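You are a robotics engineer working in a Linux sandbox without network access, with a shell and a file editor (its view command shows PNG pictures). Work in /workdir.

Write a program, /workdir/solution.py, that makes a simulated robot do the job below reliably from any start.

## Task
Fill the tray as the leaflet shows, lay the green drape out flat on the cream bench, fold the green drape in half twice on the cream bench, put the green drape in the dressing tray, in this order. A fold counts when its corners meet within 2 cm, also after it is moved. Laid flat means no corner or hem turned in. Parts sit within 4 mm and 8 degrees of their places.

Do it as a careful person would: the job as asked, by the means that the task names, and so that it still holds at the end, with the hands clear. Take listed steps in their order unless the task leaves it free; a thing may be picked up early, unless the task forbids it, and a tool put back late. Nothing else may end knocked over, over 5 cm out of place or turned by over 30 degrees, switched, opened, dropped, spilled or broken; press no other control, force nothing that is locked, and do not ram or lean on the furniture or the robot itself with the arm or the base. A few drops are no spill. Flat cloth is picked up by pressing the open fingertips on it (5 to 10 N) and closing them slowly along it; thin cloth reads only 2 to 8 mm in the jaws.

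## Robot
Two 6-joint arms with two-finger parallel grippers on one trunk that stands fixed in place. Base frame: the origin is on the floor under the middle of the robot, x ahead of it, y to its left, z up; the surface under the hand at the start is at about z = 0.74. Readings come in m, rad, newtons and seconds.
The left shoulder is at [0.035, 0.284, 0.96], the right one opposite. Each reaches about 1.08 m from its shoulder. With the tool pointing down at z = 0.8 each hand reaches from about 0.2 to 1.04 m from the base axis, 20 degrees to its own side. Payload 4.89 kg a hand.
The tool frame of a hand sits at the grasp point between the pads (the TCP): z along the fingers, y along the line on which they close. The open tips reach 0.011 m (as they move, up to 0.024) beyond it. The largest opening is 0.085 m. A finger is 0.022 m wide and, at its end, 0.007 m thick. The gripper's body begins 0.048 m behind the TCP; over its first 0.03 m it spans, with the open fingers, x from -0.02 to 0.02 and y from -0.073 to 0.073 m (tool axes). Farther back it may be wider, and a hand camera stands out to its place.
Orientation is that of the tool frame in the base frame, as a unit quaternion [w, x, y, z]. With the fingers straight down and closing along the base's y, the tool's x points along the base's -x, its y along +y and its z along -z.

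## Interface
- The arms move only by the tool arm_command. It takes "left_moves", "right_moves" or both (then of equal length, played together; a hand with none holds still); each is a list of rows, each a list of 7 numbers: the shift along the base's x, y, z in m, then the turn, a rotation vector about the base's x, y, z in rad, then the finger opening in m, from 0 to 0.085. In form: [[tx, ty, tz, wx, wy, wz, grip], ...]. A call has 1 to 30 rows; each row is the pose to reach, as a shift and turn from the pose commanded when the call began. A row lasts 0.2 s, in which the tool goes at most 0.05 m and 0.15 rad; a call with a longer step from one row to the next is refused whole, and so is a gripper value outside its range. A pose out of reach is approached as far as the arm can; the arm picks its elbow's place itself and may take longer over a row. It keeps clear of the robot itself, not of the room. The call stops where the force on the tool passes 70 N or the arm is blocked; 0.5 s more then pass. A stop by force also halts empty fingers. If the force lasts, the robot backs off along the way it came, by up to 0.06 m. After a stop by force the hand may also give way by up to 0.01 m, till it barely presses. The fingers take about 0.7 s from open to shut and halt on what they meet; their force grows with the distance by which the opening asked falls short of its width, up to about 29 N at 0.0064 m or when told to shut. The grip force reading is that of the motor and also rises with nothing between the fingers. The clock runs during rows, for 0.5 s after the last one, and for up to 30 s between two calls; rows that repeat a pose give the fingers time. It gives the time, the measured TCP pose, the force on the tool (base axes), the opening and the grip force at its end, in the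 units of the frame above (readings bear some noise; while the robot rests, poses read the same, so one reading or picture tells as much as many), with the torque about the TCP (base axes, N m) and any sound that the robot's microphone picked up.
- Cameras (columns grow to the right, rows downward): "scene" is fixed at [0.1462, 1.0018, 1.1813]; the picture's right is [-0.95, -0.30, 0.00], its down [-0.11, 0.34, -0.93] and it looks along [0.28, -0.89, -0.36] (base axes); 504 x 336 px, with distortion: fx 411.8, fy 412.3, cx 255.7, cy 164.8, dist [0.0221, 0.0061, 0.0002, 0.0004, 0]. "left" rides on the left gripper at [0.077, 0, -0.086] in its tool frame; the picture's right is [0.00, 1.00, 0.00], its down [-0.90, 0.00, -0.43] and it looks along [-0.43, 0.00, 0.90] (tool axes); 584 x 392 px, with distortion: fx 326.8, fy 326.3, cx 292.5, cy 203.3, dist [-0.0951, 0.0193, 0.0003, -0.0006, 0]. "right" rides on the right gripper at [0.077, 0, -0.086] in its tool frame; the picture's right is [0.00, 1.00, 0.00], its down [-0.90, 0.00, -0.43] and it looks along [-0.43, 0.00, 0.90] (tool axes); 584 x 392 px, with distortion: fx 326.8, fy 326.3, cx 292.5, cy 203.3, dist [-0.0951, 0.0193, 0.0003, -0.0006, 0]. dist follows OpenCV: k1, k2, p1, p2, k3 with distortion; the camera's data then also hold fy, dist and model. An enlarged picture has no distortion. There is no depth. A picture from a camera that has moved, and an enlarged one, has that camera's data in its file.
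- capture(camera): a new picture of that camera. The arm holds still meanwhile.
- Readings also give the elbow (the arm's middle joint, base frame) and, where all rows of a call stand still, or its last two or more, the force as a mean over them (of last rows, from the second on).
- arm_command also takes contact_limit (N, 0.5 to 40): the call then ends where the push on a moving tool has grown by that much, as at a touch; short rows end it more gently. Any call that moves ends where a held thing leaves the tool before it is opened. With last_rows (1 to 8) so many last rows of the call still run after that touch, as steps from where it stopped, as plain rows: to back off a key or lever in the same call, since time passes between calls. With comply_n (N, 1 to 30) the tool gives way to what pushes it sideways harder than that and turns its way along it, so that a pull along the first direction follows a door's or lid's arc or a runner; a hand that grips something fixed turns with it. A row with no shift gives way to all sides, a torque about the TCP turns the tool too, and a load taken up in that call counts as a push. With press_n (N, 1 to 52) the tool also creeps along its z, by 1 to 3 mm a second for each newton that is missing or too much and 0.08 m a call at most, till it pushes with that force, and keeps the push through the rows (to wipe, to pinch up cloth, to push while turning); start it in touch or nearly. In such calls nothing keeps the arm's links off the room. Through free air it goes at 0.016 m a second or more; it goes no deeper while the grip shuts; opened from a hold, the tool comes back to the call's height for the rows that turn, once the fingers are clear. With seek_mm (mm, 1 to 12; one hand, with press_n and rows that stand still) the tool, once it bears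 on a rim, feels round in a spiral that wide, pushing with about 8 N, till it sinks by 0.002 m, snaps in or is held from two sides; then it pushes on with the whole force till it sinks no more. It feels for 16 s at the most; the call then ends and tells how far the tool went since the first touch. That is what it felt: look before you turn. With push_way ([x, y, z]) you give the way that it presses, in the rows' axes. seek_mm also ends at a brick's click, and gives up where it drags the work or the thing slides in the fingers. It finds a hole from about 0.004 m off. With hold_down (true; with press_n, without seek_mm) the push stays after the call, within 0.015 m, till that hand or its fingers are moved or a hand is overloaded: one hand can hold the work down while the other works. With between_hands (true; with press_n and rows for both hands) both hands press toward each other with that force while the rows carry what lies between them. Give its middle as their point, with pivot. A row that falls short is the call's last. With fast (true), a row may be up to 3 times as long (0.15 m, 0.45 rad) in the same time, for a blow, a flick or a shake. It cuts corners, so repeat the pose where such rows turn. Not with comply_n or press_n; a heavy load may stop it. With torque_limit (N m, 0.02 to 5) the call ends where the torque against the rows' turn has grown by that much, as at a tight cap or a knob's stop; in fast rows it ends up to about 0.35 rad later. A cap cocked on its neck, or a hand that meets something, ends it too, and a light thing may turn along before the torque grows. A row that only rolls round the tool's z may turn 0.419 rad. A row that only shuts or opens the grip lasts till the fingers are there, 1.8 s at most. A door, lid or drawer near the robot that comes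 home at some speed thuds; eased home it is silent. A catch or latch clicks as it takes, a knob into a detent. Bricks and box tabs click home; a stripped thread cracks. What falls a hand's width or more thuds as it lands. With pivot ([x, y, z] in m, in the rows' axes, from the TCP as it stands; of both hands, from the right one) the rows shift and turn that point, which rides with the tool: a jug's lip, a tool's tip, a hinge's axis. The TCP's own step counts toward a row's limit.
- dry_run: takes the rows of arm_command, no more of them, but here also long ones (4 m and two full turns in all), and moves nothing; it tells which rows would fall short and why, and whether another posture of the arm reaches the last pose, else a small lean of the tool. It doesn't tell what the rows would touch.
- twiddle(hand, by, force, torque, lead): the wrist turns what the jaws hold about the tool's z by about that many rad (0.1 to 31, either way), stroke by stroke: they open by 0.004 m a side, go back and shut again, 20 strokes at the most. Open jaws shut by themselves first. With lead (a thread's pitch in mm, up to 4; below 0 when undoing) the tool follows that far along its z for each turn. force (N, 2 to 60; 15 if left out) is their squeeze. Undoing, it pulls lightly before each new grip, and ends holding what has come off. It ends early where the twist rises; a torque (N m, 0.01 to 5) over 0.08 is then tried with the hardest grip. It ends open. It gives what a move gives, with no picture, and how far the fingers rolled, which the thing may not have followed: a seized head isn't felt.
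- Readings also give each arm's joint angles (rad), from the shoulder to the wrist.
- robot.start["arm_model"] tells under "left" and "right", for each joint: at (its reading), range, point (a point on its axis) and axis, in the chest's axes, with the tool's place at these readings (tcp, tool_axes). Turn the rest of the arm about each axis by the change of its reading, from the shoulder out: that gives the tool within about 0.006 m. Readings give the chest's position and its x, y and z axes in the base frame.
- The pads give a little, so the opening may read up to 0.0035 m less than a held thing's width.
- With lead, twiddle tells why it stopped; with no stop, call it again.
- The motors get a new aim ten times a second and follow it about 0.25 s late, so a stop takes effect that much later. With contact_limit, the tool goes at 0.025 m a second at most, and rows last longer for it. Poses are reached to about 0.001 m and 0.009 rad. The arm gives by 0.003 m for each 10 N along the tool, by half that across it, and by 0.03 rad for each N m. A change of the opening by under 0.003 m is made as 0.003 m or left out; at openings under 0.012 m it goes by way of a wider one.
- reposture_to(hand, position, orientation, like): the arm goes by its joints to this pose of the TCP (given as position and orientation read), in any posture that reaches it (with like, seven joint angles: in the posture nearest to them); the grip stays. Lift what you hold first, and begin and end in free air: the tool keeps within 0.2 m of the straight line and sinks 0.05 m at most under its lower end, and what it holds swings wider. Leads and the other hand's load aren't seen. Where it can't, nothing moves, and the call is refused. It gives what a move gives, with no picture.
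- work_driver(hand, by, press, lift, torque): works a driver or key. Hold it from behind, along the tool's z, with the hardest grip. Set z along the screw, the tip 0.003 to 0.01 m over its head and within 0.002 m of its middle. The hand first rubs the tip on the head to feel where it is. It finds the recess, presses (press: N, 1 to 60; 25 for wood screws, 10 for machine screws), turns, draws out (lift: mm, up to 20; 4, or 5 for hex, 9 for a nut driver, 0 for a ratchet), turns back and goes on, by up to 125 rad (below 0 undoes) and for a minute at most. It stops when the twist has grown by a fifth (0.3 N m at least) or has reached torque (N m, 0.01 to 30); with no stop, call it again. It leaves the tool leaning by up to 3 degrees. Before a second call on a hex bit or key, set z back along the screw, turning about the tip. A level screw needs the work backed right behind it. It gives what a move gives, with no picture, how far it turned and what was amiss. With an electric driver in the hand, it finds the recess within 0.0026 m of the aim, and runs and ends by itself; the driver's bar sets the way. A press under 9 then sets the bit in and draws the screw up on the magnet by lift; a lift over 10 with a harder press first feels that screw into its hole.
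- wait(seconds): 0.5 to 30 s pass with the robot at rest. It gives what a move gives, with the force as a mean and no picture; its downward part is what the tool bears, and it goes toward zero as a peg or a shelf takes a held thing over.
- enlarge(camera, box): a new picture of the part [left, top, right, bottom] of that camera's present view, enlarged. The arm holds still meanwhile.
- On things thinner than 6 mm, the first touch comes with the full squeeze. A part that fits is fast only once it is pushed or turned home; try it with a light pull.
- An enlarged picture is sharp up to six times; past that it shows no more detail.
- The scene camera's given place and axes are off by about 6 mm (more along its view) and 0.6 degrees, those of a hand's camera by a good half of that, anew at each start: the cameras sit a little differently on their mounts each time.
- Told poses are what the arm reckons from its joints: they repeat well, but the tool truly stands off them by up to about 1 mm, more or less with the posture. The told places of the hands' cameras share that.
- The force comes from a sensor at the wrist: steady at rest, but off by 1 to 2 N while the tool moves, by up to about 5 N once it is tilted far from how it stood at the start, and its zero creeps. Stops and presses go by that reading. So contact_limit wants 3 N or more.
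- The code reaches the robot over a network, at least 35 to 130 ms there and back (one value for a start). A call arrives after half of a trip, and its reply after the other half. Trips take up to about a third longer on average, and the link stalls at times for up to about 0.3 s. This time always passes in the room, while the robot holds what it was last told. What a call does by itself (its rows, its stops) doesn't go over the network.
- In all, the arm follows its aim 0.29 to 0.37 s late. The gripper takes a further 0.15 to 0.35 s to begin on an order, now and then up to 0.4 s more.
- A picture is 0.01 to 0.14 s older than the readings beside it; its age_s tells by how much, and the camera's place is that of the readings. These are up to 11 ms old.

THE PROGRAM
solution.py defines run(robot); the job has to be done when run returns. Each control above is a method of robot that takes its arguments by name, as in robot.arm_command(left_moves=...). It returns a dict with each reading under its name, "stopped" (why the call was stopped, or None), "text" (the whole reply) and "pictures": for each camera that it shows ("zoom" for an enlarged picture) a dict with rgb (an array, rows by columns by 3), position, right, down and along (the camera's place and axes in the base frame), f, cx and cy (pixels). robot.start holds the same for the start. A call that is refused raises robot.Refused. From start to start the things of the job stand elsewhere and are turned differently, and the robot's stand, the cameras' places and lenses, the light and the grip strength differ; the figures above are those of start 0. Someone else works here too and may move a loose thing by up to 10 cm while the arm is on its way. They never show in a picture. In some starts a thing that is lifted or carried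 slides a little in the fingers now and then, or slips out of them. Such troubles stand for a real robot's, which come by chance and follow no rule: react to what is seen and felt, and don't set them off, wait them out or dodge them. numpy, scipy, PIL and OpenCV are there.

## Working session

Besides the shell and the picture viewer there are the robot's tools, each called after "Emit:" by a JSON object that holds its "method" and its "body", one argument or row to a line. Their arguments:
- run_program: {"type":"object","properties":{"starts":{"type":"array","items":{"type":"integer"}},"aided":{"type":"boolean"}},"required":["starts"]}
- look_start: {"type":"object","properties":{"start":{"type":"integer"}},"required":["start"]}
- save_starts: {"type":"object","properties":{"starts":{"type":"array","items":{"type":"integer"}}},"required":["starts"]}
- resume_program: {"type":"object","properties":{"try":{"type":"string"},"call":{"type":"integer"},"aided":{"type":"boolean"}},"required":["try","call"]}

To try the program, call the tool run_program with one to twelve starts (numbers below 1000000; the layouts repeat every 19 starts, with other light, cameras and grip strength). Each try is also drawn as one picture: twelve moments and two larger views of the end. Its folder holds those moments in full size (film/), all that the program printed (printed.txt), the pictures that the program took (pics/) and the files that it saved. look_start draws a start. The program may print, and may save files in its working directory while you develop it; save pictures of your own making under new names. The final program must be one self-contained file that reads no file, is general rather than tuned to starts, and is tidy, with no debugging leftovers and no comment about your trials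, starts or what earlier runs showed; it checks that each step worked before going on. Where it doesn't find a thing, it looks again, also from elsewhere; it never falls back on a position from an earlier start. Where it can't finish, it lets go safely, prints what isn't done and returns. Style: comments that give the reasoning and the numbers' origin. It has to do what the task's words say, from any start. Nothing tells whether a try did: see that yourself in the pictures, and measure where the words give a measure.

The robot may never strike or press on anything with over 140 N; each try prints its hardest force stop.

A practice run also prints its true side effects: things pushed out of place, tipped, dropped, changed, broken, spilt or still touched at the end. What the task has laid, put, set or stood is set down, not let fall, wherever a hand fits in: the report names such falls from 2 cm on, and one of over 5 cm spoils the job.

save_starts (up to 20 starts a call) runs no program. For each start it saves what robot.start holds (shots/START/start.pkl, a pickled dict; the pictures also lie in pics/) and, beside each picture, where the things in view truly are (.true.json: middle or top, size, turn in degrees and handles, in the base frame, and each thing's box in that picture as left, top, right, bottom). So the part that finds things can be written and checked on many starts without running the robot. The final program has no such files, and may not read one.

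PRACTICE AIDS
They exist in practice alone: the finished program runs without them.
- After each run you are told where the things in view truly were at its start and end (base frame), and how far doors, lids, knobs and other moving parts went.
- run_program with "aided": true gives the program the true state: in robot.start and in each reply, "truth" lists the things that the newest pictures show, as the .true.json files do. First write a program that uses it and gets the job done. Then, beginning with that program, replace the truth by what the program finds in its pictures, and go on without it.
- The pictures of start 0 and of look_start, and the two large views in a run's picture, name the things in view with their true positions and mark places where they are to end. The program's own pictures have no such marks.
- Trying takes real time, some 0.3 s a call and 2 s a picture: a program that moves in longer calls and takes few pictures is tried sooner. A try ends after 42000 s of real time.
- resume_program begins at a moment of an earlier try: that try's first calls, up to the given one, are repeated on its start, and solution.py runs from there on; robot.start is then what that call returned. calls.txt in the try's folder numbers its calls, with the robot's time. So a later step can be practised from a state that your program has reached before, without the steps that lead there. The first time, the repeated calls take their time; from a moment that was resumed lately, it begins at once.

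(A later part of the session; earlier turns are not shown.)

```bash
cd /workdir; cat src/10_core.py
```

```text
"""Fill the dressing tray, spread the green drape, fold it twice and put it in the tray.

Everything is found with the two hand cameras; the scene camera stands too far off.
Lengths are in metres, angles in degrees, places in the robot's base frame.
"""
import re
from collections import namedtuple

import cv2
import numpy as np
from scipy.ndimage import (gaussian_filter, gaussian_filter1d, maximum_filter, maximum_filter1d,
                           minimum_filter)
from scipy.optimize import least_squares
from scipy.signal import fftconvolve
from scipy.spatial.transform import Rotation

HANDS = ('left', 'right')
BENCH = 0.74                # height of the bench top
OPEN = 0.085                # widest opening of the fingers
TIP = 0.023                 # the nearly shut fingertips reach this far beyond the TCP
HALF_FINGER = 0.011
CAMERA = np.array([0.077, 0, -0.086])       # a hand camera's place in the tool frame


class Snag(Exception):
    """A step did not go as planned: look again and try anew."""


# ---------------------------------------------------------------- geometry

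def unit(v):
    return np.asarray(v, float) / np.linalg.norm(v)


def heading(v):
    return np.degrees(np.arctan2(v[1], v[0]))


def toward(angle):
    return np.array([np.cos(np.radians(angle)), np.sin(np.radians(angle))])


def turned(v, angle):
    c, s = toward(angle)
    return np.asarray(v, float) @ np.array([[c, s], [-s, c]])


def distance(a, b):
    return np.linalg.norm(np.subtract(a, b), axis=-1)


def wrapped(angle):
    return (angle + 180) % 360 - 180


def off_segment(points, a, b):
    """How far points lie from the stretch between a and b."""
    along = np.clip((points - a) @ (b - a) / max((b - a) @ (b - a), 1e-9), 0, 1)
    return distance(points, a + np.multiply.outer(along, b - a))


# A pose is [x, y, z, yaw, tilt x, tilt y, opening]. At yaw 0 the fingers close along y and
# the camera is on the robot's side; the tilt is the way in which the fingertips lean.
# Blending these numbers never turns the wrist the long way round, past its stop.
YAW, TILT, GRIP = 3, slice(4, 6), 6
FINGERS_DOWN = Rotation.from_quat([0, 1, 0, 0])


def pose(xy, z, yaw=0, tilt=(0, 0), grip=0):
    return np.array([xy[0], xy[1], z, yaw, tilt[0], tilt[1], grip], float)


def changed(p, xy=None, z=None, rise=0, grip=None):
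    return pose(p[:2] if xy is None else xy, (p[2] if z is None else z) + rise, p[YAW], p[TILT],
                p[GRIP] if grip is None else grip)


def attitude(p):
    lean = Rotation.from_rotvec(np.radians([p[5], -p[4], 0]))
    return lean * Rotation.from_euler('z', p[YAW], degrees=True) * FINGERS_DOWN


# From the arm model: each arm's first axis, 0.242 from the TCP back to the wrist, and the
# wrist's two offsets. Upper arm and forearm span 0.817; 0.80 keeps the elbow a little bent.
ARM_BASE = {'left': np.array([0.06, 0.42, 0.96]), 'right': np.array([0.06, -0.42, 0.96])}


def reachable(hand, p, spare=0):
    fingers = attitude(p).apply([0, 0, 1])
    wrist = p[:3] - 0.242 * fingers - ARM_BASE[hand]
    aside = np.degrees(np.arcsin(min(1, 0.134 / np.hypot(*wrist[:2]))))
    normal = np.append(toward(heading(wrist) + 90 + (aside if hand == 'left' else -aside)), 0)
    span = wrist + 0.1 * unit(np.cross(normal, fingers))
    return np.linalg.norm(span - normal * (span @ normal)) < 0.80 - spare


def leaned(hand, p):
    """The pose, with the fingers leaning outward as far as the reach demands."""
    outward = unit(p[:2] - ARM_BASE[hand][:2])
    for lean in range(0, 71, 2):
        q = pose(p, p[2], p[YAW], p[TILT] + lean * outward, p[GRIP])
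        if reachable(hand, q):
            return q
    raise Snag(f'{np.round(p[:3], 2)} is out of reach of the {hand} hand')


def fingertips(p):
    """Where the fingertips meet a level top: from 10 degrees of pitch on, with one edge only."""
    axes = attitude(p)
    edge = np.clip(-axes.apply([1, 0, 0])[2] / np.sin(np.radians(10)), -1, 1)
    return p[:3] + axes.apply([edge * HALF_FINGER, 0, TIP])


def by_tips(p):
    """The pose that has its fingertips where p has its TCP."""
    q = p.copy()
    q[:3] += p[:3] - fingertips(p)
    return q


def tilted_about(p, tilt, point):
    """The pose with that much more tilt, turned about a point given in the tool frame."""
    q = p.copy()
    q[TILT] += tilt
    q[:3] += attitude(p).apply(point) - attitude(q).apply(point)
    return q


def at_tips(p):
    """The pose with the middle of its fingertips, at the height of their lowest edge, for the TCP."""
    return changed(p, p[:3] + attitude(p).apply([0, 0, TIP]), fingertips(p)[2])


def tips_at(hand, p):
    """The reverse, leaning as far as the reach demands, and with the wrist clear of the trunk."""
    p = p.copy()
    p[4] = min(p[4], np.degrees((p[0] - 0.335) / 0.265))
    p[TILT] = leaned(hand, 2 * p - at_tips(p))[TILT]
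    return 2 * p - at_tips(p)


# ---------------------------------------------------------------- the arms

class Arms:
    """Moves the hands through absolute poses and keeps the latest readings."""

    def __init__(self, robot):
        self.robot = robot
        self.state = robot.start
        self.aim = {hand: self.measured(hand) for hand in HANDS}

    def width(self, hand):
        return self.state[hand + '_grip_width']

    def load(self, hand):
        return np.array([self.state[hand + '_ft_force'], self.state[hand + '_ft_torque']])

    def measured(self, hand):
        w, *vector = self.state[hand + '_orientation']
        axes = Rotation.from_quat([*vector, w])
        fingers = axes.apply([0, 0, 1])
        tilt = np.degrees(np.arccos(np.clip(-fingers[2], -1, 1))) * toward(heading(fingers))
        upright = (attitude(pose((0, 0), 0, 0, tilt)) * FINGERS_DOWN.inv()).inv() * axes
        place = self.state[hand + '_position']
        return pose(place, place[2], heading(upright.apply([-1, 0, 0])), tilt,
                    min(OPEN, self.width(hand)))

    def _rows(self, paths, step, turn=0.14):
        """Cut the legs of the paths, which run in step, into rows that the robot accepts."""
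        legs = np.array([[self.aim[h]] + [leaned(h, p) for p in paths[h]] for h in paths])
        rows = []
        for a, b in zip(legs.swapaxes(0, 1), legs.swapaxes(0, 1)[1:]):
            swing = np.radians(np.linalg.norm((b - a)[:, YAW:GRIP], axis=1).max())
            count = max(distance(a[:, :3], b[:, :3]).max() / step, swing / turn, 1)
            rows += list(np.linspace(a, b, int(np.ceil(count - 1e-6)) + 1)[1:])
        return np.array(rows)

    def _relative(self, hands, rows):
        moves = {}
        for i, hand in enumerate(hands):
            now = self.aim[hand]
            moves[hand + '_moves'] = [
                [*(p[:3] - now[:3]).tolist(),
                 *(attitude(p) * attitude(now).inv()).as_rotvec().tolist(),
                 float(np.clip(p[GRIP], 0, OPEN))] for p in rows[:, i]]
        return moves

    def can(self, paths):
        """Whether the arms can follow these paths without meeting a stop or each other."""
        try:
            rows = self._rows(paths, step=0.3, turn=0.8)
            return 'short' not in self.robot.dry_run(**self._relative(paths, rows))['text']
        except (Snag, self.robot.Refused):
            return False

    def move(self, paths, step=0.045, hold=None, **options):
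        """Follow the paths, `step` a row. True if a touch (contact_limit) ended the move.

        `hold` is the least opening that still means that the load is in the fingers."""
        rows = self._rows(paths, step)
        while len(rows):
            part, rows = rows[:30], rows[30:]
            try:
                self.state = self.robot.arm_command(**self._relative(paths, part), **options)
            except self.robot.Refused as refusal:
                self._step_back(paths)
                raise Snag(f'a move was refused: {refusal}')
            stop = self.state['stopped']
            short = re.search(r'out of reach.*?row (\d+)', self.state['text'])
            for i, hand in enumerate(paths):
                self.aim[hand] = part[int(short[1]) - 1 if short else -1, i].copy()
                if not short:
                    self._settle(hand, bool(stop) or 'press_n' in options)
            if short:
                self._step_back(paths)
                raise Snag('an arm cannot get there')
            if hold is not None and min(map(self.width, paths)) < hold:
                raise Snag('the load slipped out of the fingers')
            if stop and 'left the tool' in stop:
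                # Cloth that settles in the jaws is taken for a lost load: carry on from there.
                done = int(re.search(r'row (\d+)', stop)[1])
                rest = np.concatenate([part[min(done, len(part) - 1):], rows])
                rows = self._rows({h: rest[:, i] for i, h in enumerate(paths)}, 0.045)
            elif stop and 'contact_limit' in options and re.search('as was asked|its limit', stop):
                return True
            elif stop and 'seek_mm' not in options:
                raise Snag('the arm was stopped: ' + stop)
        return False

    def _settle(self, hand, interrupted):
        """After a stop or a press the robot aims at where it is, not at the last row."""
        aim, real = self.aim[hand], self.measured(hand)
        if interrupted or distance(aim[:3], real[:3]) > 0.0015:
            aim[:3] = real[:3]
        if (attitude(aim) * attitude(real).inv()).magnitude() > 0.012:
            aim[:GRIP] = real[:GRIP]

    def _step_back(self, hands):
        """Bring an aim that is out of reach back to where the hand is."""
        back = np.array([[changed(self.measured(h), grip=self.aim[h][GRIP]) for h in hands]])
        self.state = self.robot.arm_command(**self._relative(hands, back), fast=True)
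        self.aim.update(zip(hands, back[0]))

    def go(self, hand, *poses, **options):
        return self.move({hand: poses}, **options)

    def rise(self, hands, height, **options):
        """Straight up to at least that height."""
        low = [h for h in hands if self.aim[h][2] < height - 0.002]
        if low:
            self.move({h: [changed(self.aim[h], z=height)] for h in low}, **options)

    def grip(self, hands, opening, rows=1, **options):
        self.move({h: [changed(self.aim[h], grip=g)
                       for g in np.linspace(self.aim[h][GRIP], opening, rows + 1)[1:]]
                   for h in hands}, **options)


# ---------------------------------------------------------------- the cameras

class Patch:
    """A picture laid onto a level plane; its first axis runs along x, its second along y."""

    def __init__(self, picture, low, high, z, pixel):
        self.low, self.pixel = np.asarray(low, float), pixel
        axes = [np.arange(a, b, pixel) for a, b in zip(low, high)]
        self.xy = np.stack(np.meshgrid(*axes, indexing='ij'), -1)
        where = picture.pixels(self.xy, z).astype(np.float32)
        self.rgb = cv2.remap(picture.rgb, where, None, cv2.INTER_LINEAR)
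        self.seen = cv2.remap(picture.clear, where, None, cv2.INTER_NEAREST) > 0
        # Red and blue against green, as logarithms: shade leaves them nearly as they are, and
        # taking away the bench's own values removes the colour cast. The 4 tames dark noise.
        logs = np.log(self.rgb + 4)
        self.tint = logs[..., ::2] - logs[..., 1:2] - picture.eye.bench_tint

    def complete(self, other):
        """Fill in what was hidden from another picture of the same area."""
        hidden = ~self.seen
        for mine, theirs in ((self.rgb, other.rgb), (self.tint, other.tint), (self.seen, other.seen)):
            mine[hidden] = theirs[hidden]

    def index(self, xy):
        return tuple(np.clip(np.int32(np.round((xy - self.low) / self.pixel)), 0,
                             np.subtract(self.seen.shape, 1)).T)

    def like(self, colour):
        """1 where the colour (tint, and its spread) is seen, falling to 0 elsewhere."""
        tint, spread = colour
        return np.exp(-np.sum(((self.tint - tint) / spread) ** 4, -1)) * self.seen

    def outlines(self, mask):
        """The borders of a mask's blobs, largest first, each running anticlockwise."""
        found, _ = cv2.findContours(mask.astype(np.uint8), cv2.RETR_EXTERNAL, cv2.CHAIN_APPROX_NONE)
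        found = sorted(found, key=cv2.contourArea, reverse=True)
        return [self.low + c[:, 0, ::-1] * self.pixel for c in found]


class Picture:
    def __init__(self, eye, shot):
        self.eye, self.shot = eye, {'fy': shot['f'], 'dist': [0] * 5, **shot}
        self.rgb = cv2.GaussianBlur(shot['rgb'].astype(np.float32), (0, 0), 0.6)
        self.clear = np.ones(self.rgb.shape[:2], np.uint8)

    def blank_fingers(self, opening):
        """Leave out the robot's own fingers, a little generously."""
        # Columns (from the middle) and rows of one finger; its tip moves 1.3 px for each mm of opening.
        inner = 1325 * opening - 8
        finger = np.array([[inner, 246], [inner + 50, 246], [inner + 125, 325], [320, 345],
                           [320, 400], [inner + 15, 400], [inner, 320]])
        for side in (-1, 1):
            cv2.fillPoly(self.clear, [np.int32(finger * [side, 1] + [self.shot['cx'], 0])], 0)

    def place(self, mount=None):
        """The camera's true place and axes, given its error (turn, shift) on the mount."""
        mount = self.eye.mount if mount is None else mount
        axes = np.array([self.shot[k] for k in ('right', 'down', 'along')], float)
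        return (self.shot['position'] + mount[3:] @ axes,
                Rotation.from_rotvec(mount[:3]).as_matrix() @ axes)

    def pixels(self, xy, z, mount=None):
        origin, axes = self.place(mount)
        local = (xy - origin[:2]) @ axes[:, :2].T + (z - origin[2]) * axes[:, 2]
        x, y = np.clip(np.moveaxis(local[..., :2] / np.maximum(local[..., 2:], 1e-3), -1, 0), -2, 2)
        k1, k2, p1, p2, k3 = self.shot['dist']
        r2 = x * x + y * y
        radial = 1 + r2 * (k1 + r2 * (k2 + r2 * k3))
        u = x * radial + 2 * p1 * x * y + p2 * (r2 + 2 * x * x)
        v = y * radial + 2 * p2 * x * y + p1 * (r2 + 2 * y * y)
        return np.stack([self.shot['f'] * u + self.shot['cx'],
                         self.shot['fy'] * v + self.shot['cy']], -1)

    def around(self, xy, half, z, pixel):
        return Patch(self, np.subtract(xy, half), np.add(xy, half), z, pixel)


class Eye:
    """A hand's camera, with what has been learnt of its mount and its colour cast."""

    def __init__(self, arms, hand):
        self.arms, self.hand = arms, hand
        self.mount = np.zeros(6)
        self.bench_tint = np.zeros(2)

    def look(self):
        picture = Picture(self, self.arms.robot.capture(camera=self.hand)['pictures'][self.hand])
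        picture.blank_fingers(self.arms.width(self.hand))
        return picture

    def enlarge(self, picture, xy, half, z):
        """That square of the picture just taken, in full detail."""
        corners = picture.pixels(xy + half * np.array([[-1, -1], [-1, 1], [1, -1], [1, 1]]), z)
        box = np.clip([corners.min(0), corners.max(0)], 0, picture.rgb.shape[1::-1])
        if np.ptp(box, axis=0).min() < 20:
            raise Snag('the place to be looked at is out of view')
        reply = self.arms.robot.enlarge(camera=self.hand, box=np.int32(box).ravel().tolist())
        return Picture(self, reply['pictures']['zoom'])

    def look_from(self, xy, z, yaw=0, pitch=0):
        """Take the camera to that place, with the fingers open, and look."""
        p = pose(xy, z, yaw, pitch * toward(yaw), OPEN)
        p[:3] -= attitude(p).apply(CAMERA)
        self.arms.go(self.hand, p)
        return self.look()

    def look_at(self, xy, aside=(0, 0)):
        """A close picture from above, or from that much aside, with the fingers out of the way."""
        height = 0.28
        return self.look_from(xy + aside, BENCH + height, pitch=-15 - np.degrees(aside[0] / height))

    def learn_cast(self, picture):
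        """The bench fills a good third of the space where it can stand, and is the yellowest there."""
        self.bench_tint = np.zeros(2)
        patch = Patch(picture, (0.56, -0.47), (1.0, 0.5), BENCH, 0.005)
        tint = patch.tint[patch.seen]
        yellow = tint[:, 0] - tint[:, 1]
        self.bench_tint = np.median(tint[np.abs(yellow - np.percentile(yellow, 85)) < 0.08], 0)

    def learn_mount(self, sightings, pattern, z):
        """Fit the mount to a rigid pattern that was seen from several sides.

        Each sighting is (picture, indices into the pattern, where they seemed to be).
        Gives the pattern's place and turn."""
        seen = [(pic, pattern[which], pic.pixels(xy, z)) for pic, which, xy in sightings]
        # The mount is off by about 0.35 degrees and 3.5 mm; a sighting by 0.3 px.
        doubt = np.array([0.006] * 3 + [0.0035] * 3 + [1, 1, 45])
        first = np.r_[np.zeros(6), np.mean(sightings[0][2] - seen[0][1], 0), 0]

        def misfit(v):
            errors = [pic.pixels(v[6:8] + turned(points, v[8]), z, v[:6]) - at
                      for pic, points, at in seen]
            return np.r_[np.concatenate(errors).ravel() / 0.3, (v - first) / doubt]

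        fit = least_squares(misfit, first, x_scale=doubt, loss='soft_l1', f_scale=2)
        self.mount = fit.x[:6]
        return fit.x[6:8], fit.x[8]


def band_pass(image, fine, coarse):
    image = image.astype(np.float32)
    return cv2.GaussianBlur(image, (0, 0), fine) - cv2.GaussianBlur(image, (0, 0), coarse)


def match_round(picture, guess, z, radius, depth, leeway, feature, hollow=False):
    """Find an upright cylinder, or a hole, whose top is at height z, to a fraction of a mm.

    Its outline as seen from this camera is matched to the edges of feature(patch).
    Gives its centre and the step that the feature makes across the outline."""
    pixel, half = 0.0003, radius + 0.014
    origin, _ = picture.place()
    grid = picture.around(guess, half, z, pixel).xy
    discs = []
    for below in np.linspace(0, depth, 6):
        shrink = (origin[2] - z) / (origin[2] - z + below)
        discs.append(distance(grid, origin[:2] + (guess - origin[:2]) * shrink) < radius * shrink)
    # A hole shows its wall, and its floor where top and bottom overlap; a solid shows its side.
    shape = discs[0] * (0.4 + 0.6 * discs[-1]) if hollow else np.any(discs, 0)
    kernel = band_pass(shape, 2, 6)
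    patch = picture.around(guess, half + leeway, z, pixel)
    score = cv2.matchTemplate(feature(patch).astype(np.float32), kernel, cv2.TM_CCORR)
    best = np.unravel_index(score.argmax(), score.shape)
    return patch.xy[best] + half, score.max() / np.sum(kernel * shape)
```

```bash
cd /workdir; cat src/40_outline.py; sed -n 1,300p src/50_drape.py
```

```text
# ---------------------------------------------------------------- seeing the drape

SIDE = 0.39                 # the drape is a square of this side
CLOTH = BENCH + 0.002

# `ahead` and `behind` are the straight edges that leave a corner anticlockwise and clockwise,
# as vectors; `blunt` is how far the cloth falls short of the point where they would meet.
Corner = namedtuple('Corner', 'index xy angle blunt ahead behind')


def is_green(patch):
    return (patch.tint[..., 0] < -0.23) & (patch.tint[..., 1] < 0.3) & patch.seen


def fit_line(points):
    middle = points.mean(0)
    return middle, np.linalg.svd(points - middle, full_matrices=False)[2][0]


def crossing(a, b):
    along = np.linalg.lstsq(np.array([a[1], -b[1]]).T, b[0] - a[0], rcond=None)[0]
    return a[0] + along[0] * a[1]


class Outline:
    """The drape's border as seen from above, anticlockwise, with a point every 2 mm."""

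    STEP = 0.002

    def __init__(self, patch):
        mask = cv2.morphologyEx(is_green(patch).astype(np.uint8), cv2.MORPH_OPEN, np.ones((3, 3)))
        blobs = patch.outlines(mask)
        self.openness = cv2.contourArea(blobs[0].astype(np.float32)) / SIDE ** 2 if blobs else 0
        if self.openness < 0.05:
            raise Snag('the drape is not to be seen')
        self.patch = patch
        raw = gaussian_filter1d(blobs[0], 1.5, axis=0, mode='wrap')
        raw = np.vstack([raw, raw[:1]])
        length = np.r_[0, np.cumsum(distance(raw[1:], raw[:-1]))]
        steps = np.arange(0, length[-1], self.STEP)
        self.points = np.stack([np.interp(steps, length, raw[:, k]) for k in (0, 1)], -1)
        view = cv2.erode(patch.seen.astype(np.uint8), np.ones((7, 7)), borderValue=0)
        self.whole = bool(view[patch.index(blobs[0])].all())
        moments = cv2.moments(self.points.astype(np.float32))
        self.middle = np.array([moments['m10'], moments['m01']]) / moments['m00']

    def at(self, i):
        return self.points[np.asarray(i) % len(self.points)]

    def straight(self, i, sense):
        """For how many points the border runs on straight from point i. Hems are a bit wavy."""
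        for count in range(8, len(self.points) // 2):
            run = self.at(i + sense * np.arange(2, count + 1))
            off = off_segment(run, run[0], run[-1])
            if off.max() > 0.002 + 0.015 * count * self.STEP:
                tail = max(count - 16, 0)
                return 2 + tail + int(off[tail:].argmax()) if off.argmax() >= tail else count
        return len(self.points) // 2

    def corners(self):
        """All the places where the border turns by roughly a right angle."""
        index = np.arange(len(self.points))
        turn = wrapped(heading((self.at(index + 12) - self.points).T)
                       - heading((self.points - self.at(index - 12)).T))
        found = []
        for i in index[(turn > 55) & (turn == maximum_filter1d(turn, 21, mode='wrap'))]:
            counts = {sense: self.straight(i, sense) for sense in (1, -1)}
            lines = [fit_line(self.at(i + sense * np.arange(3, np.clip(count, 10, 28))))
                     for sense, count in counts.items()]
            xy = crossing(*lines)
            if distance(xy, self.points[i]) < 0.02:
                angle = (heading(lines[1][0] - xy) - heading(lines[0][0] - xy)) % 360
                found.append(Corner(i, xy, angle, distance(self.points, xy).min(),
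                                    *[self.at(i + s * count) - xy for s, count in counts.items()]))
        return found

    def nearest(self, xy):
        return int(distance(self.points, xy).argmin())

    def inward(self, i, reach=20):
        """The way into the cloth at point i; at a corner, its bisector."""
        return turned(unit(self.at(i + reach) - self.at(i - reach)), 90)

    def roughness(self, xy):
        """How much the shade varies around a place: little where the cloth lies smooth."""
        shade = np.log(self.patch.rgb[..., 1] + 4)[distance(self.patch.xy, xy) < 0.02]
        return shade.std()

    def box(self):
        """The corners of the four-sided figure that fits the border, from near right on."""
        rough = cv2.boxPoints(cv2.minAreaRect(self.points.astype(np.float32))).astype(float)
        rough = np.array(sorted(rough, key=lambda xy: heading(xy - rough.mean(0))))
        lines = []
        for a, b in zip(rough, np.roll(rough, -1, 0)):
            near = self.points[off_segment(self.points, a + (b - a) * 0.2, b - (b - a) * 0.2) < 0.025]
            if len(near) < 10:
                return rough
            lines.append(fit_line(near))
        return np.array([crossing(lines[i - 1], lines[i]) for i in range(4)])

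    def tips(self):
        """The cloth's own corners, in the same order. Hems bulge, so they differ from the box's."""
        box = self.box()
        return np.array([self.points[np.argmax(self.points @ (xy - box.mean(0)))] for xy in box])

    def middle_line(self, *corners):
        """From the middle between the first two of these corners to that between the other two."""
        a, b = self.tips()[list(corners)].reshape(2, 2, 2).mean(1)
        line = a, unit(b - a)
        return [crossing(line, fit_line(self.points[distance(self.points, self.at(self.nearest(xy))) < 0.03]))
                for xy in (a, b)]

    def shear(self):
        """How far the near side is shifted to the left of the far side."""
        near_right, far_right, far_left, near_left = self.tips()
        across = unit(far_left + near_left - far_right - near_right)
        return (near_right + near_left - far_right - far_left) @ across / 2

    def sides(self):
        """The lengths of the right, far, left and near side."""
        box = self.box()
        return distance(box, np.roll(box, -1, 0))

    def flaw(self):
        """How far the border and its four-sided figure stray from each other, at the most."""
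        box = self.box()
        stray = np.min([off_segment(self.points, box[i - 1], box[i]) for i in range(4)], 0)
        return max(stray.max(), *(distance(self.points, corner).min() for corner in box))

    def is_box(self, depth, width, flaw):
        """Whether it is a neat rectangle; depth (along x) and width are each (least, most)."""
        sides = self.sides()
        return (depth[0] < sides[::2].min() and sides[::2].max() < depth[1]
                and width[0] < sides[1::2].min() and sides[1::2].max() < width[1] and self.flaw() < flaw)


class CloseUp:
    """The border around one corner of the drape in an enlarged picture, with a point every 0.2 mm."""

    def __init__(self, picture, xy, half, z):
        patch = picture.around(xy, half, z, 0.0002)
        green = is_green(patch)
        if green.mean() < 0.02:
            raise Snag('the corner of the drape is not where it was')
        # 1 on the cloth and about 0 beside it.
        share = gaussian_filter(patch.tint[..., 0], 1) / np.median(patch.tint[green, 0])
        points = gaussian_filter1d(patch.outlines(green & (share > 0.5))[0], 1.5, axis=0, mode='wrap')
        turn = wrapped(heading((np.roll(points, -6, 0) - points).T) - heading((points - np.roll(points, 6, 0)).T))
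        view = cv2.erode(patch.seen.astype(np.uint8), np.ones((21, 21)), borderValue=0)
        inside = view[patch.index(points)] > 0
        # The tray's steel mirrors the cloth, but blurred: beside a true border the green ends at once.
        crisp = minimum_filter(share, 9)[patch.index(points)] < 0.36
        self.points = points[inside]
        self.steps = points[inside & crisp & (turn > 45) & (turn == maximum_filter1d(turn, 13, mode='wrap'))]
        if not len(self.points):
            raise Snag('the corner of the drape is not where it was')
        origin, _ = picture.place()
        # What stands higher than z seems shifted along y by this much for each metre.
        self.slope = (xy[1] - origin[1]) / (origin[2] - z)

    def tip(self, way):
        return self.points[np.argmax(self.points @ toward(way))]

    def rightmost(self, x):
        """The least y of the border up to about that x."""
        return self.points[self.points[:, 0] < max(x, self.points[:, 0].min()) + 0.001, 1].min()


def is_square(corner):
    return abs(corner.angle - 90) < 22 and corner.blunt < 0.007


def bisector(corner):
    return unit(unit(corner.ahead) + unit(corner.behind))


def ranked(outline, corners):
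    """True corners of the cloth first: they are square, sharp, straight-edged and smooth.

    Of these, one that points to the near right is the easiest to take."""
    def doubt(c):
        shorter = min(np.linalg.norm(c.ahead), np.linalg.norm(c.behind), 0.06)
        return (abs(c.angle - 90) / 20 + c.blunt / 0.002 - shorter / 0.04
                + outline.roughness(c.xy + 0.03 * bisector(c)) / 0.1 - 1.5 * bisector(c) @ toward(45))
    return sorted(corners, key=doubt)


# ---------------------------------------------------------------- handling the drape

HOLDS_CLOTH = 0.0012        # one layer reads about 0.0025 in the jaws, none reads 0
ROUNDS = 60                 # of looking and handling; the whole usually takes about ten
# Openings that mean a sound grip. Less is a layer short; over 0.014 is a ridge jammed crosswise.
ANY_LAYERS, ONE_LAYER, TWO_LAYERS = (0.0017, 0.014), (0.0017, 0.0033), (0.003, 0.014)
FEW_LAYERS = (0.0017, 0.0048)       # one or two
SHARP_RIDGE = (0.0017, 0.004)       # of one layer; a thicker one is rolled over, and lopsided
FOLDED = ('halved', 'quartered', 'packed')
KITE = 59.5                 # the heading along which the drape's diagonal fits the bench and the reach


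class Draper:
    """Spreads, folds and packs the drape.

    The cloth keeps a crease where it is bent right back, and it slides badly. So it is always
    lifted clear and then drawn on, trailing on the side on which it leaves the fingers."""

    def __init__(self, bench):
        self.bench, self.arms = bench, bench.arms
        self.misses = 0         # tries that failed since the last good grip
        self.stage = 'heap'     # then 'kite', 'open' and the FOLDED ones, or 'misfolded' in half
        self.areas = []         # how open it has come in each round since the last fresh start
        self.mended = []        # the stages at which the present folds have been laid anew
        self.curl_limit = 0.009
        self.press = {}         # how the fingertips are being pressed on the cloth
        self.let_go_at = None   # where the right hand last left a corner

    # -- looking

    def patch(self, picture):
        front, y = self.bench.front, self.bench.tray.middle[1]
        # The bench ends 0.835 left of the tray's middle; the scrubs beyond it are greenish too.
        z = BENCH + {'halved': 0.004, 'quartered': 0.006, 'packed': 0.01}.get(self.stage, 0.002)
        return Patch(picture, (front - 0.08, y - 0.25), (front + 0.7, y + 0.87), z, 0.001)

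    def view(self):
        """The drape's whole outline, seen from above by the nearer hand."""
        self.arms.rise(HANDS, HOVER)
        in_tray = self.stage == 'packed'
        self.bench.park('left' if in_tray else 'right')
        eye, earlier = self.bench.eyes['right' if in_tray else 'left'], None
        place = np.array([self.bench.front, self.bench.tray.middle[1]])
        place += (0.15, 0.06) if in_tray else (0.05, 0.4)
        for shift in ((0, 0), (0.05, 0), (-0.06, 0), (0.1, -0.2), (0.1, 0.15)):
            picture = eye.look_from(place + shift, 1.3)
            if not eye.bench_tint.any():
                eye.learn_cast(picture)
            patch = self.patch(picture)
            if earlier:
                patch.complete(earlier)
            earlier = patch
            try:
                outline = Outline(patch)
            except Snag:
                continue
            if outline.whole:
                return outline
            place[1] = (outline.points[:, 1].min() + outline.points[:, 1].max()) / 2
        raise Snag('the drape is not to be seen whole')

    def learn_left_camera(self):
        """Seen from one point at several yaws, the drape must come out at the same place."""
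        eye, middle, sightings = self.bench.eyes['left'], self.view().middle, []
        for yaw in (45, -30, -105):
            picture = eye.look_from(middle - [0.05, 0], 1.26, yaw, pitch=-20)
            outline = Outline(self.patch(picture))
            if outline.whole:
                sightings.append((picture, [0], outline.middle[None]))
        if len(sightings) < 2 or np.ptp([s[2] for s in sightings], axis=0).max() > 0.025:
            raise Snag('the views of the drape disagree')
        eye.learn_mount(sightings, np.zeros((1, 2)), CLOTH)

    def still_there(self, hand, outline, xy):
        """Whether the hand, hovering over that place, sees the border where it was."""
        patch = self.bench.eyes[hand].look().around(xy, 0.08, CLOTH, 0.001)
        green = is_green(patch).astype(np.uint8)
        from_border = sum(cv2.distanceTransform(m, cv2.DIST_L2, 3) for m in (green, 1 - green))
        where = patch.index(outline.points[distance(outline.points, outline.at(outline.nearest(xy))) < 0.03])
        seen = patch.seen[where]
        return seen.sum() < 5 or np.median(from_border[where][seen]) * patch.pixel < 0.016

    def close_up(self, xy, aside, height, yaw, pitch):
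        """The corner at xy, seen by the right hand from that far to its left."""
        eye, z, half = self.bench.eyes['right'], self.bench.tray.ground(xy) + 0.002, 0.04
        picture = eye.look_from(xy + [0, aside], BENCH + height, yaw, pitch)
        return CloseUp(eye.enlarge(picture, xy, half, z), xy, half, z)

    def curl(self, outline):
        """How high the flat drape's near left corner stands, which will lie on top of the packet."""
        self.bench.park('left')
        xy = outline.tips()[3]
        low = self.close_up(xy, -0.45, 0.3, 90, 25)
        return (low.tip(110) - xy)[1] / (low.slope - 0.5)       # the outline was seen at a slope of 0.5

    def mismatch(self, outline):
        """How far apart the packet's four corners are, at the most.

        The top one shows from the left, where it seems to shift by its height; those that
        stick out show from above, and the lowest one from the right."""
        self.bench.park('left')
        views = [self.close_up(outline.tips()[0], aside, 0.25, -90, pitch)
                 for aside, pitch in ((0.25, 0), (0.11, 0), (0, -15), (-0.18, -45))]
        corners = [np.vstack([view.steps, view.tip(225)]) for view in views]
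        x, (flat, steep) = np.vstack(corners)[:, 0], views[:2]
        # The hem may arch behind the corners, so its height is taken no farther back than they lie.
        height = (flat.rightmost(x.max()) - steep.rightmost(x.max())) / (flat.slope - steep.slope)
        return np.linalg.norm([np.ptp(x), np.ptp(corners[2][:, 1]), height])

    def is_neat(self, outline):
        """Whether the drape lies as it should at this stage; before the first fold, quite flat."""
        if self.stage == 'halved':
            return outline.is_box((0.183, 0.204), (0.372, 0.41), 0.016)
        if self.stage == 'packed':
            self.bench.find_tray()
            if any(self.bench.tray.ground(xy) != TRAY_FLOOR for xy in outline.tips()):
                return False
        if self.stage in FOLDED:
            # The job allows 0.02, but an inner corner may hide a few mm behind the others.
            return outline.is_box((0.18, 0.215), (0.18, 0.22), 0.016) and self.mismatch(outline) < 0.0172
        # Shear stays in the cloth and sets the layers off; the second fold bears little of it to the left.
        if not (outline.is_box((0.378, 0.41), (0.366, 0.41), 0.0115) and -0.0052 < outline.shear() < 0.0022):
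            return False
        # Each round brings another corner to the near left, but all four may be curled.
        self.curl_limit += 0.001
        return self.curl(outline) < self.curl_limit

    # -- taking hold

    def level_ground(self, xy):
        """Whether a fingertip there stands on the bench, or on the tray's free floor."""
        tray = self.bench.tray
        inside = tray.gap(xy) < -0.02 and xy[1] > tray.middle[1] - 0.045       # clear of the parts
        return xy[0] > self.bench.front + 0.002 and (tray.gap(xy) > 0.013 or inside)

    def pinch_pose(self, hand, xy, yaw, pitch=0):
        """Fingertips on the cloth at xy, or None if out of reach.

        Both tips must bear, so the hand may only pitch; past 35 degrees its camera would touch."""
        tips = xy + np.outer([-0.03, 0, 0.03], toward(yaw + 90))
        if not all(map(self.level_ground, tips)):
            return None
        for p in sorted(range(-35, 36), key=lambda p: abs(p - pitch)):
            target = by_tips(pose(xy, BENCH, yaw, p * toward(yaw)))
            if p * np.sign(pitch) >= abs(pitch) and reachable(hand, changed(target, rise=0.05), 0.004):
                return target
        return None

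    def approach(self, targets, opening):
        return {hand: [changed(p, rise=0.11, grip=opening), changed(p, rise=0.05, grip=opening),
                       changed(p, rise=0.01, grip=opening)] for hand, p in targets.items()}

    def possible(self, targets, *hang):
        """Whether the hands can pinch there and then, if its figures are given, hang the cloth."""
        if any(p is None for p in targets.values()):
            return False
        paths = self.approach(targets, 0.05)
        if hang:
            hanging = self.hang_paths(targets, *hang)
            # A dry run lets the hands rub; at the height of their cameras they need 0.15 between them.
            if distance(*[path[-1][:2] - 0.11 * np.radians(path[-1][TILT]) for path in hanging.values()]) < 0.15:
                return False
            for hand, path in hanging.items():
                paths[hand] += [tips_at(hand, p) for p in path]
        return self.arms.can(paths)

    def touch_down(self, outline, targets, opening, force, hands):
        """Bring the hands over their places, and set the open fingertips of these on the cloth."""
        paths = self.approach(targets, opening)
        self.arms.move({hand: path[:2] for hand, path in paths.items()})
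        if not all(self.still_there(hand, outline, fingertips(p)[:2]) for hand, p in targets.items()):
            raise Snag('the drape has moved')
        free = {hand: self.arms.load(hand) for hand in hands}
        self.arms.move({hand: paths[hand][2:] for hand in hands}, step=0.02, contact_limit=12)
        self.press = {'press_n': force, 'push_way': [0, 0, -1]}
        self.level(free, opening)

    def level(self, free, opening):
        """Press, and roll each hand till its wrist feels both fingertips bear."""
        roll = dict.fromkeys(free, 0)
        for rows in (5, 2, 2, 2, 2, 2):
            self.arms.move({hand: [self.arms.aim[hand]] * rows for hand in free}, **self.press)
            rolled, bearing = {}, True
            for hand in free:
                p, (force, torque) = self.arms.aim[hand], self.arms.load(hand) - free[hand]
                torque -= np.cross(attitude(p).apply([0, 0, TIP]), force * [1, 1, 0])
                lever = torque[:2] @ toward(p[YAW]) / max(force[2], 1)
                if force[2] < 4:
                    bearing = False
                elif abs(lever) > 0.2 * opening:
                    side = np.sign(lever)       # the finger that bears; halve the step on overshoot
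                    size = abs(roll[hand]) or 1
                    roll[hand] = side * size * (0.5 if side * roll[hand] < 0 else 1)
                    tip = [0, side * (opening / 2 + 0.003), TIP]
                    rolled[hand] = [changed(tilted_about(p, roll[hand] * toward(p[YAW] + 90), tip),
                                            rise=0.0005)]
            if rolled:
                self.arms.move(rolled)
            elif bearing:
                return

    def check_grip(self, readings, low=None):
        """Unless each hand's opening is in its range, let go, after going down to the poses `low`."""
        if not all(least <= self.arms.width(hand) < most for hand, (least, most) in readings.items()):
            low = low or {hand: self.arms.aim[hand] for hand in readings}
            self.arms.move({hand: [changed(p, rise=0.004)] for hand, p in low.items()}, step=0.02)
            self.release(low)
            raise Snag('the fingers did not take the cloth as they should')

    def pinch(self, outline, targets, readings, light=False):
        """Press the open fingertips on the cloth and close them slowly along it.

        `readings` names the hands that pinch. A light, short pinch mostly takes the top layer only."""
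        opening, force = (0.042, 6) if light else (0.046, 8.5)
        # How a ridge buckles depends on the opening, so it is varied after a miss.
        self.touch_down(outline, targets, opening + (0, 0.004, -0.003)[self.misses % 3], force, readings)
        self.arms.grip(readings, 0, rows=12, **self.press)
        self.arms.grip(readings, 0)
        self.check_grip(readings)

    def pinch_double(self, outline, targets):
        """Take both layers of the halved drape along its short middle line.

        At the open hems a pinch would leave the under layer behind. So the left hand pinches
        across the crease, which ties the layers together, and lifts them into a tent; the right
        hand closes on the tent's ridge without pressing."""
        aim, near = self.arms.aim, targets['right']
        self.pinch(outline, targets, {'left': ANY_LAYERS})
        # The ridge swings up about its near end, so its far end comes 9 mm nearer.
        nearer = aim['left'][:2] + 0.009 * unit(near[:2] - aim['left'][:2])
        self.arms.go('left', changed(aim['left'], nearer, rise=0.055), step=0.006)
        self.check_grip({'left': TWO_LAYERS}, {'left': targets['left']})
        self.arms.go('right', changed(near, rise=0.03, grip=0.05), changed(near, rise=0.005, grip=0.036),
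                     step=0.01)
        for opening in (0.018, 0):      # such rows take seconds each, and a call must not last long
            self.arms.grip(['right'], opening, rows=3)
        # Lifted slowly, the fingers have time to follow the ridge as its foot narrows.
        self.arms.go('right', changed(near, rise=0.014), step=0.002)
        self.arms.move({hand: [changed(p, rise=0.045)] for hand, p in targets.items()}, step=0.008)
        self.check_grip(dict.fromkeys(HANDS, TWO_LAYERS), targets)

    def release(self, hands, opening=0.05):
        self.arms.grip(hands, opening, rows=3)
        self.arms.move({hand: [changed(self.arms.aim[hand], rise=0.07)] for hand in hands})

    # -- laying down

    def carry(self, paths, step=0.03):
        """Move the fingertips, with the cloth in them, through these poses."""
        self.misses, self.stage = 0, 'heap'     # which it will be, should it slip on the way
        self.arms.move({h: [tips_at(h, p) for p in paths[h]] for h in paths}, step, HOLDS_CLOTH)

    def hang_paths(self, grasps, right_xy, drop, slack=0, twists=None):
        """The fingertips' way up, till they stand side by side with the right ones at right_xy.

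        Each wrist turns with the line between the hands, or by its own twist."""
        start = {hand: at_tips(grasps[hand]) for hand in HANDS}
        line = start['left'][:2] - start['right'][:2]
        span, turn = np.linalg.norm(line) - slack, 90 - heading(line)
        twists = twists or dict.fromkeys(HANDS, turn)
        first, last = start['right'][:2] + line / 2, np.add(right_xy, [0, span / 2])
        low, high = BENCH + min(drop + 0.04, 0.24), BENCH + drop + 0.04
        paths = {hand: [] for hand in HANDS}
        for t in np.linspace(0, 1, 2 + int(abs(turn) / 25)):
            for hand, side in zip(HANDS, (0.5, -0.5)):
                xy = first + (last - first) * t + side * span * turned(unit(line), turn * t)
                paths[hand].append(pose(xy, low + (high - low) * min(1, 1.5 * t),
                                        start[hand][YAW] + twists[hand] * t,
                                        turned(start[hand][TILT], twists[hand] * t)))
        return paths

    def hang(self, *figures):
        """Lift the cloth clear with both hands. Gives the fingertip poses."""
        paths = self.hang_paths(self.arms.aim, *figures)
        self.carry(paths, step=0.035)
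        self.arms.robot.wait(seconds=0.8)       # for the swing to die down
        return {hand: path[-1] for hand, path in paths.items()}

    def pull_taut(self, hung):
        """The left hand draws away till it feels the pull, or a whole hem's length is reached."""
        left, most = self.arms.aim['left'], SIDE - 0.035 - hung['left'][1] + hung['right'][1]
        if most > 0:
            self.arms.go('left', changed(left, left[:2] + [0, most]), step=0.005, contact_limit=3,
                         hold=HOLDS_CLOTH)
            hung['left'][1] += self.arms.aim['left'][1] - left[1] - 0.005

    def follow(self, hung, profile, lead=0):
        """Both hands go through these (x, shift along y, z) side by side.

        The left one leads by that much: ahead, and also upward while the cloth still hangs."""
        self.carry({hand: [changed(hung[hand], (x + ahead, hung[hand][1] + y),
                                   z + ahead * np.interp(z - BENCH, (0.03, 0.06), (0, 1)))
                           for x, y, z in profile] for hand, ahead in (('left', lead), ('right', 0))})

    def draw_on(self, hung, end, height, aside=0, lead=0):
        """Draw the hanging cloth up over the bench's front edge, which smooths it, and let go."""
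        front = self.bench.front
        # Straight down first: a corner that came down on the edge would be tucked under.
```

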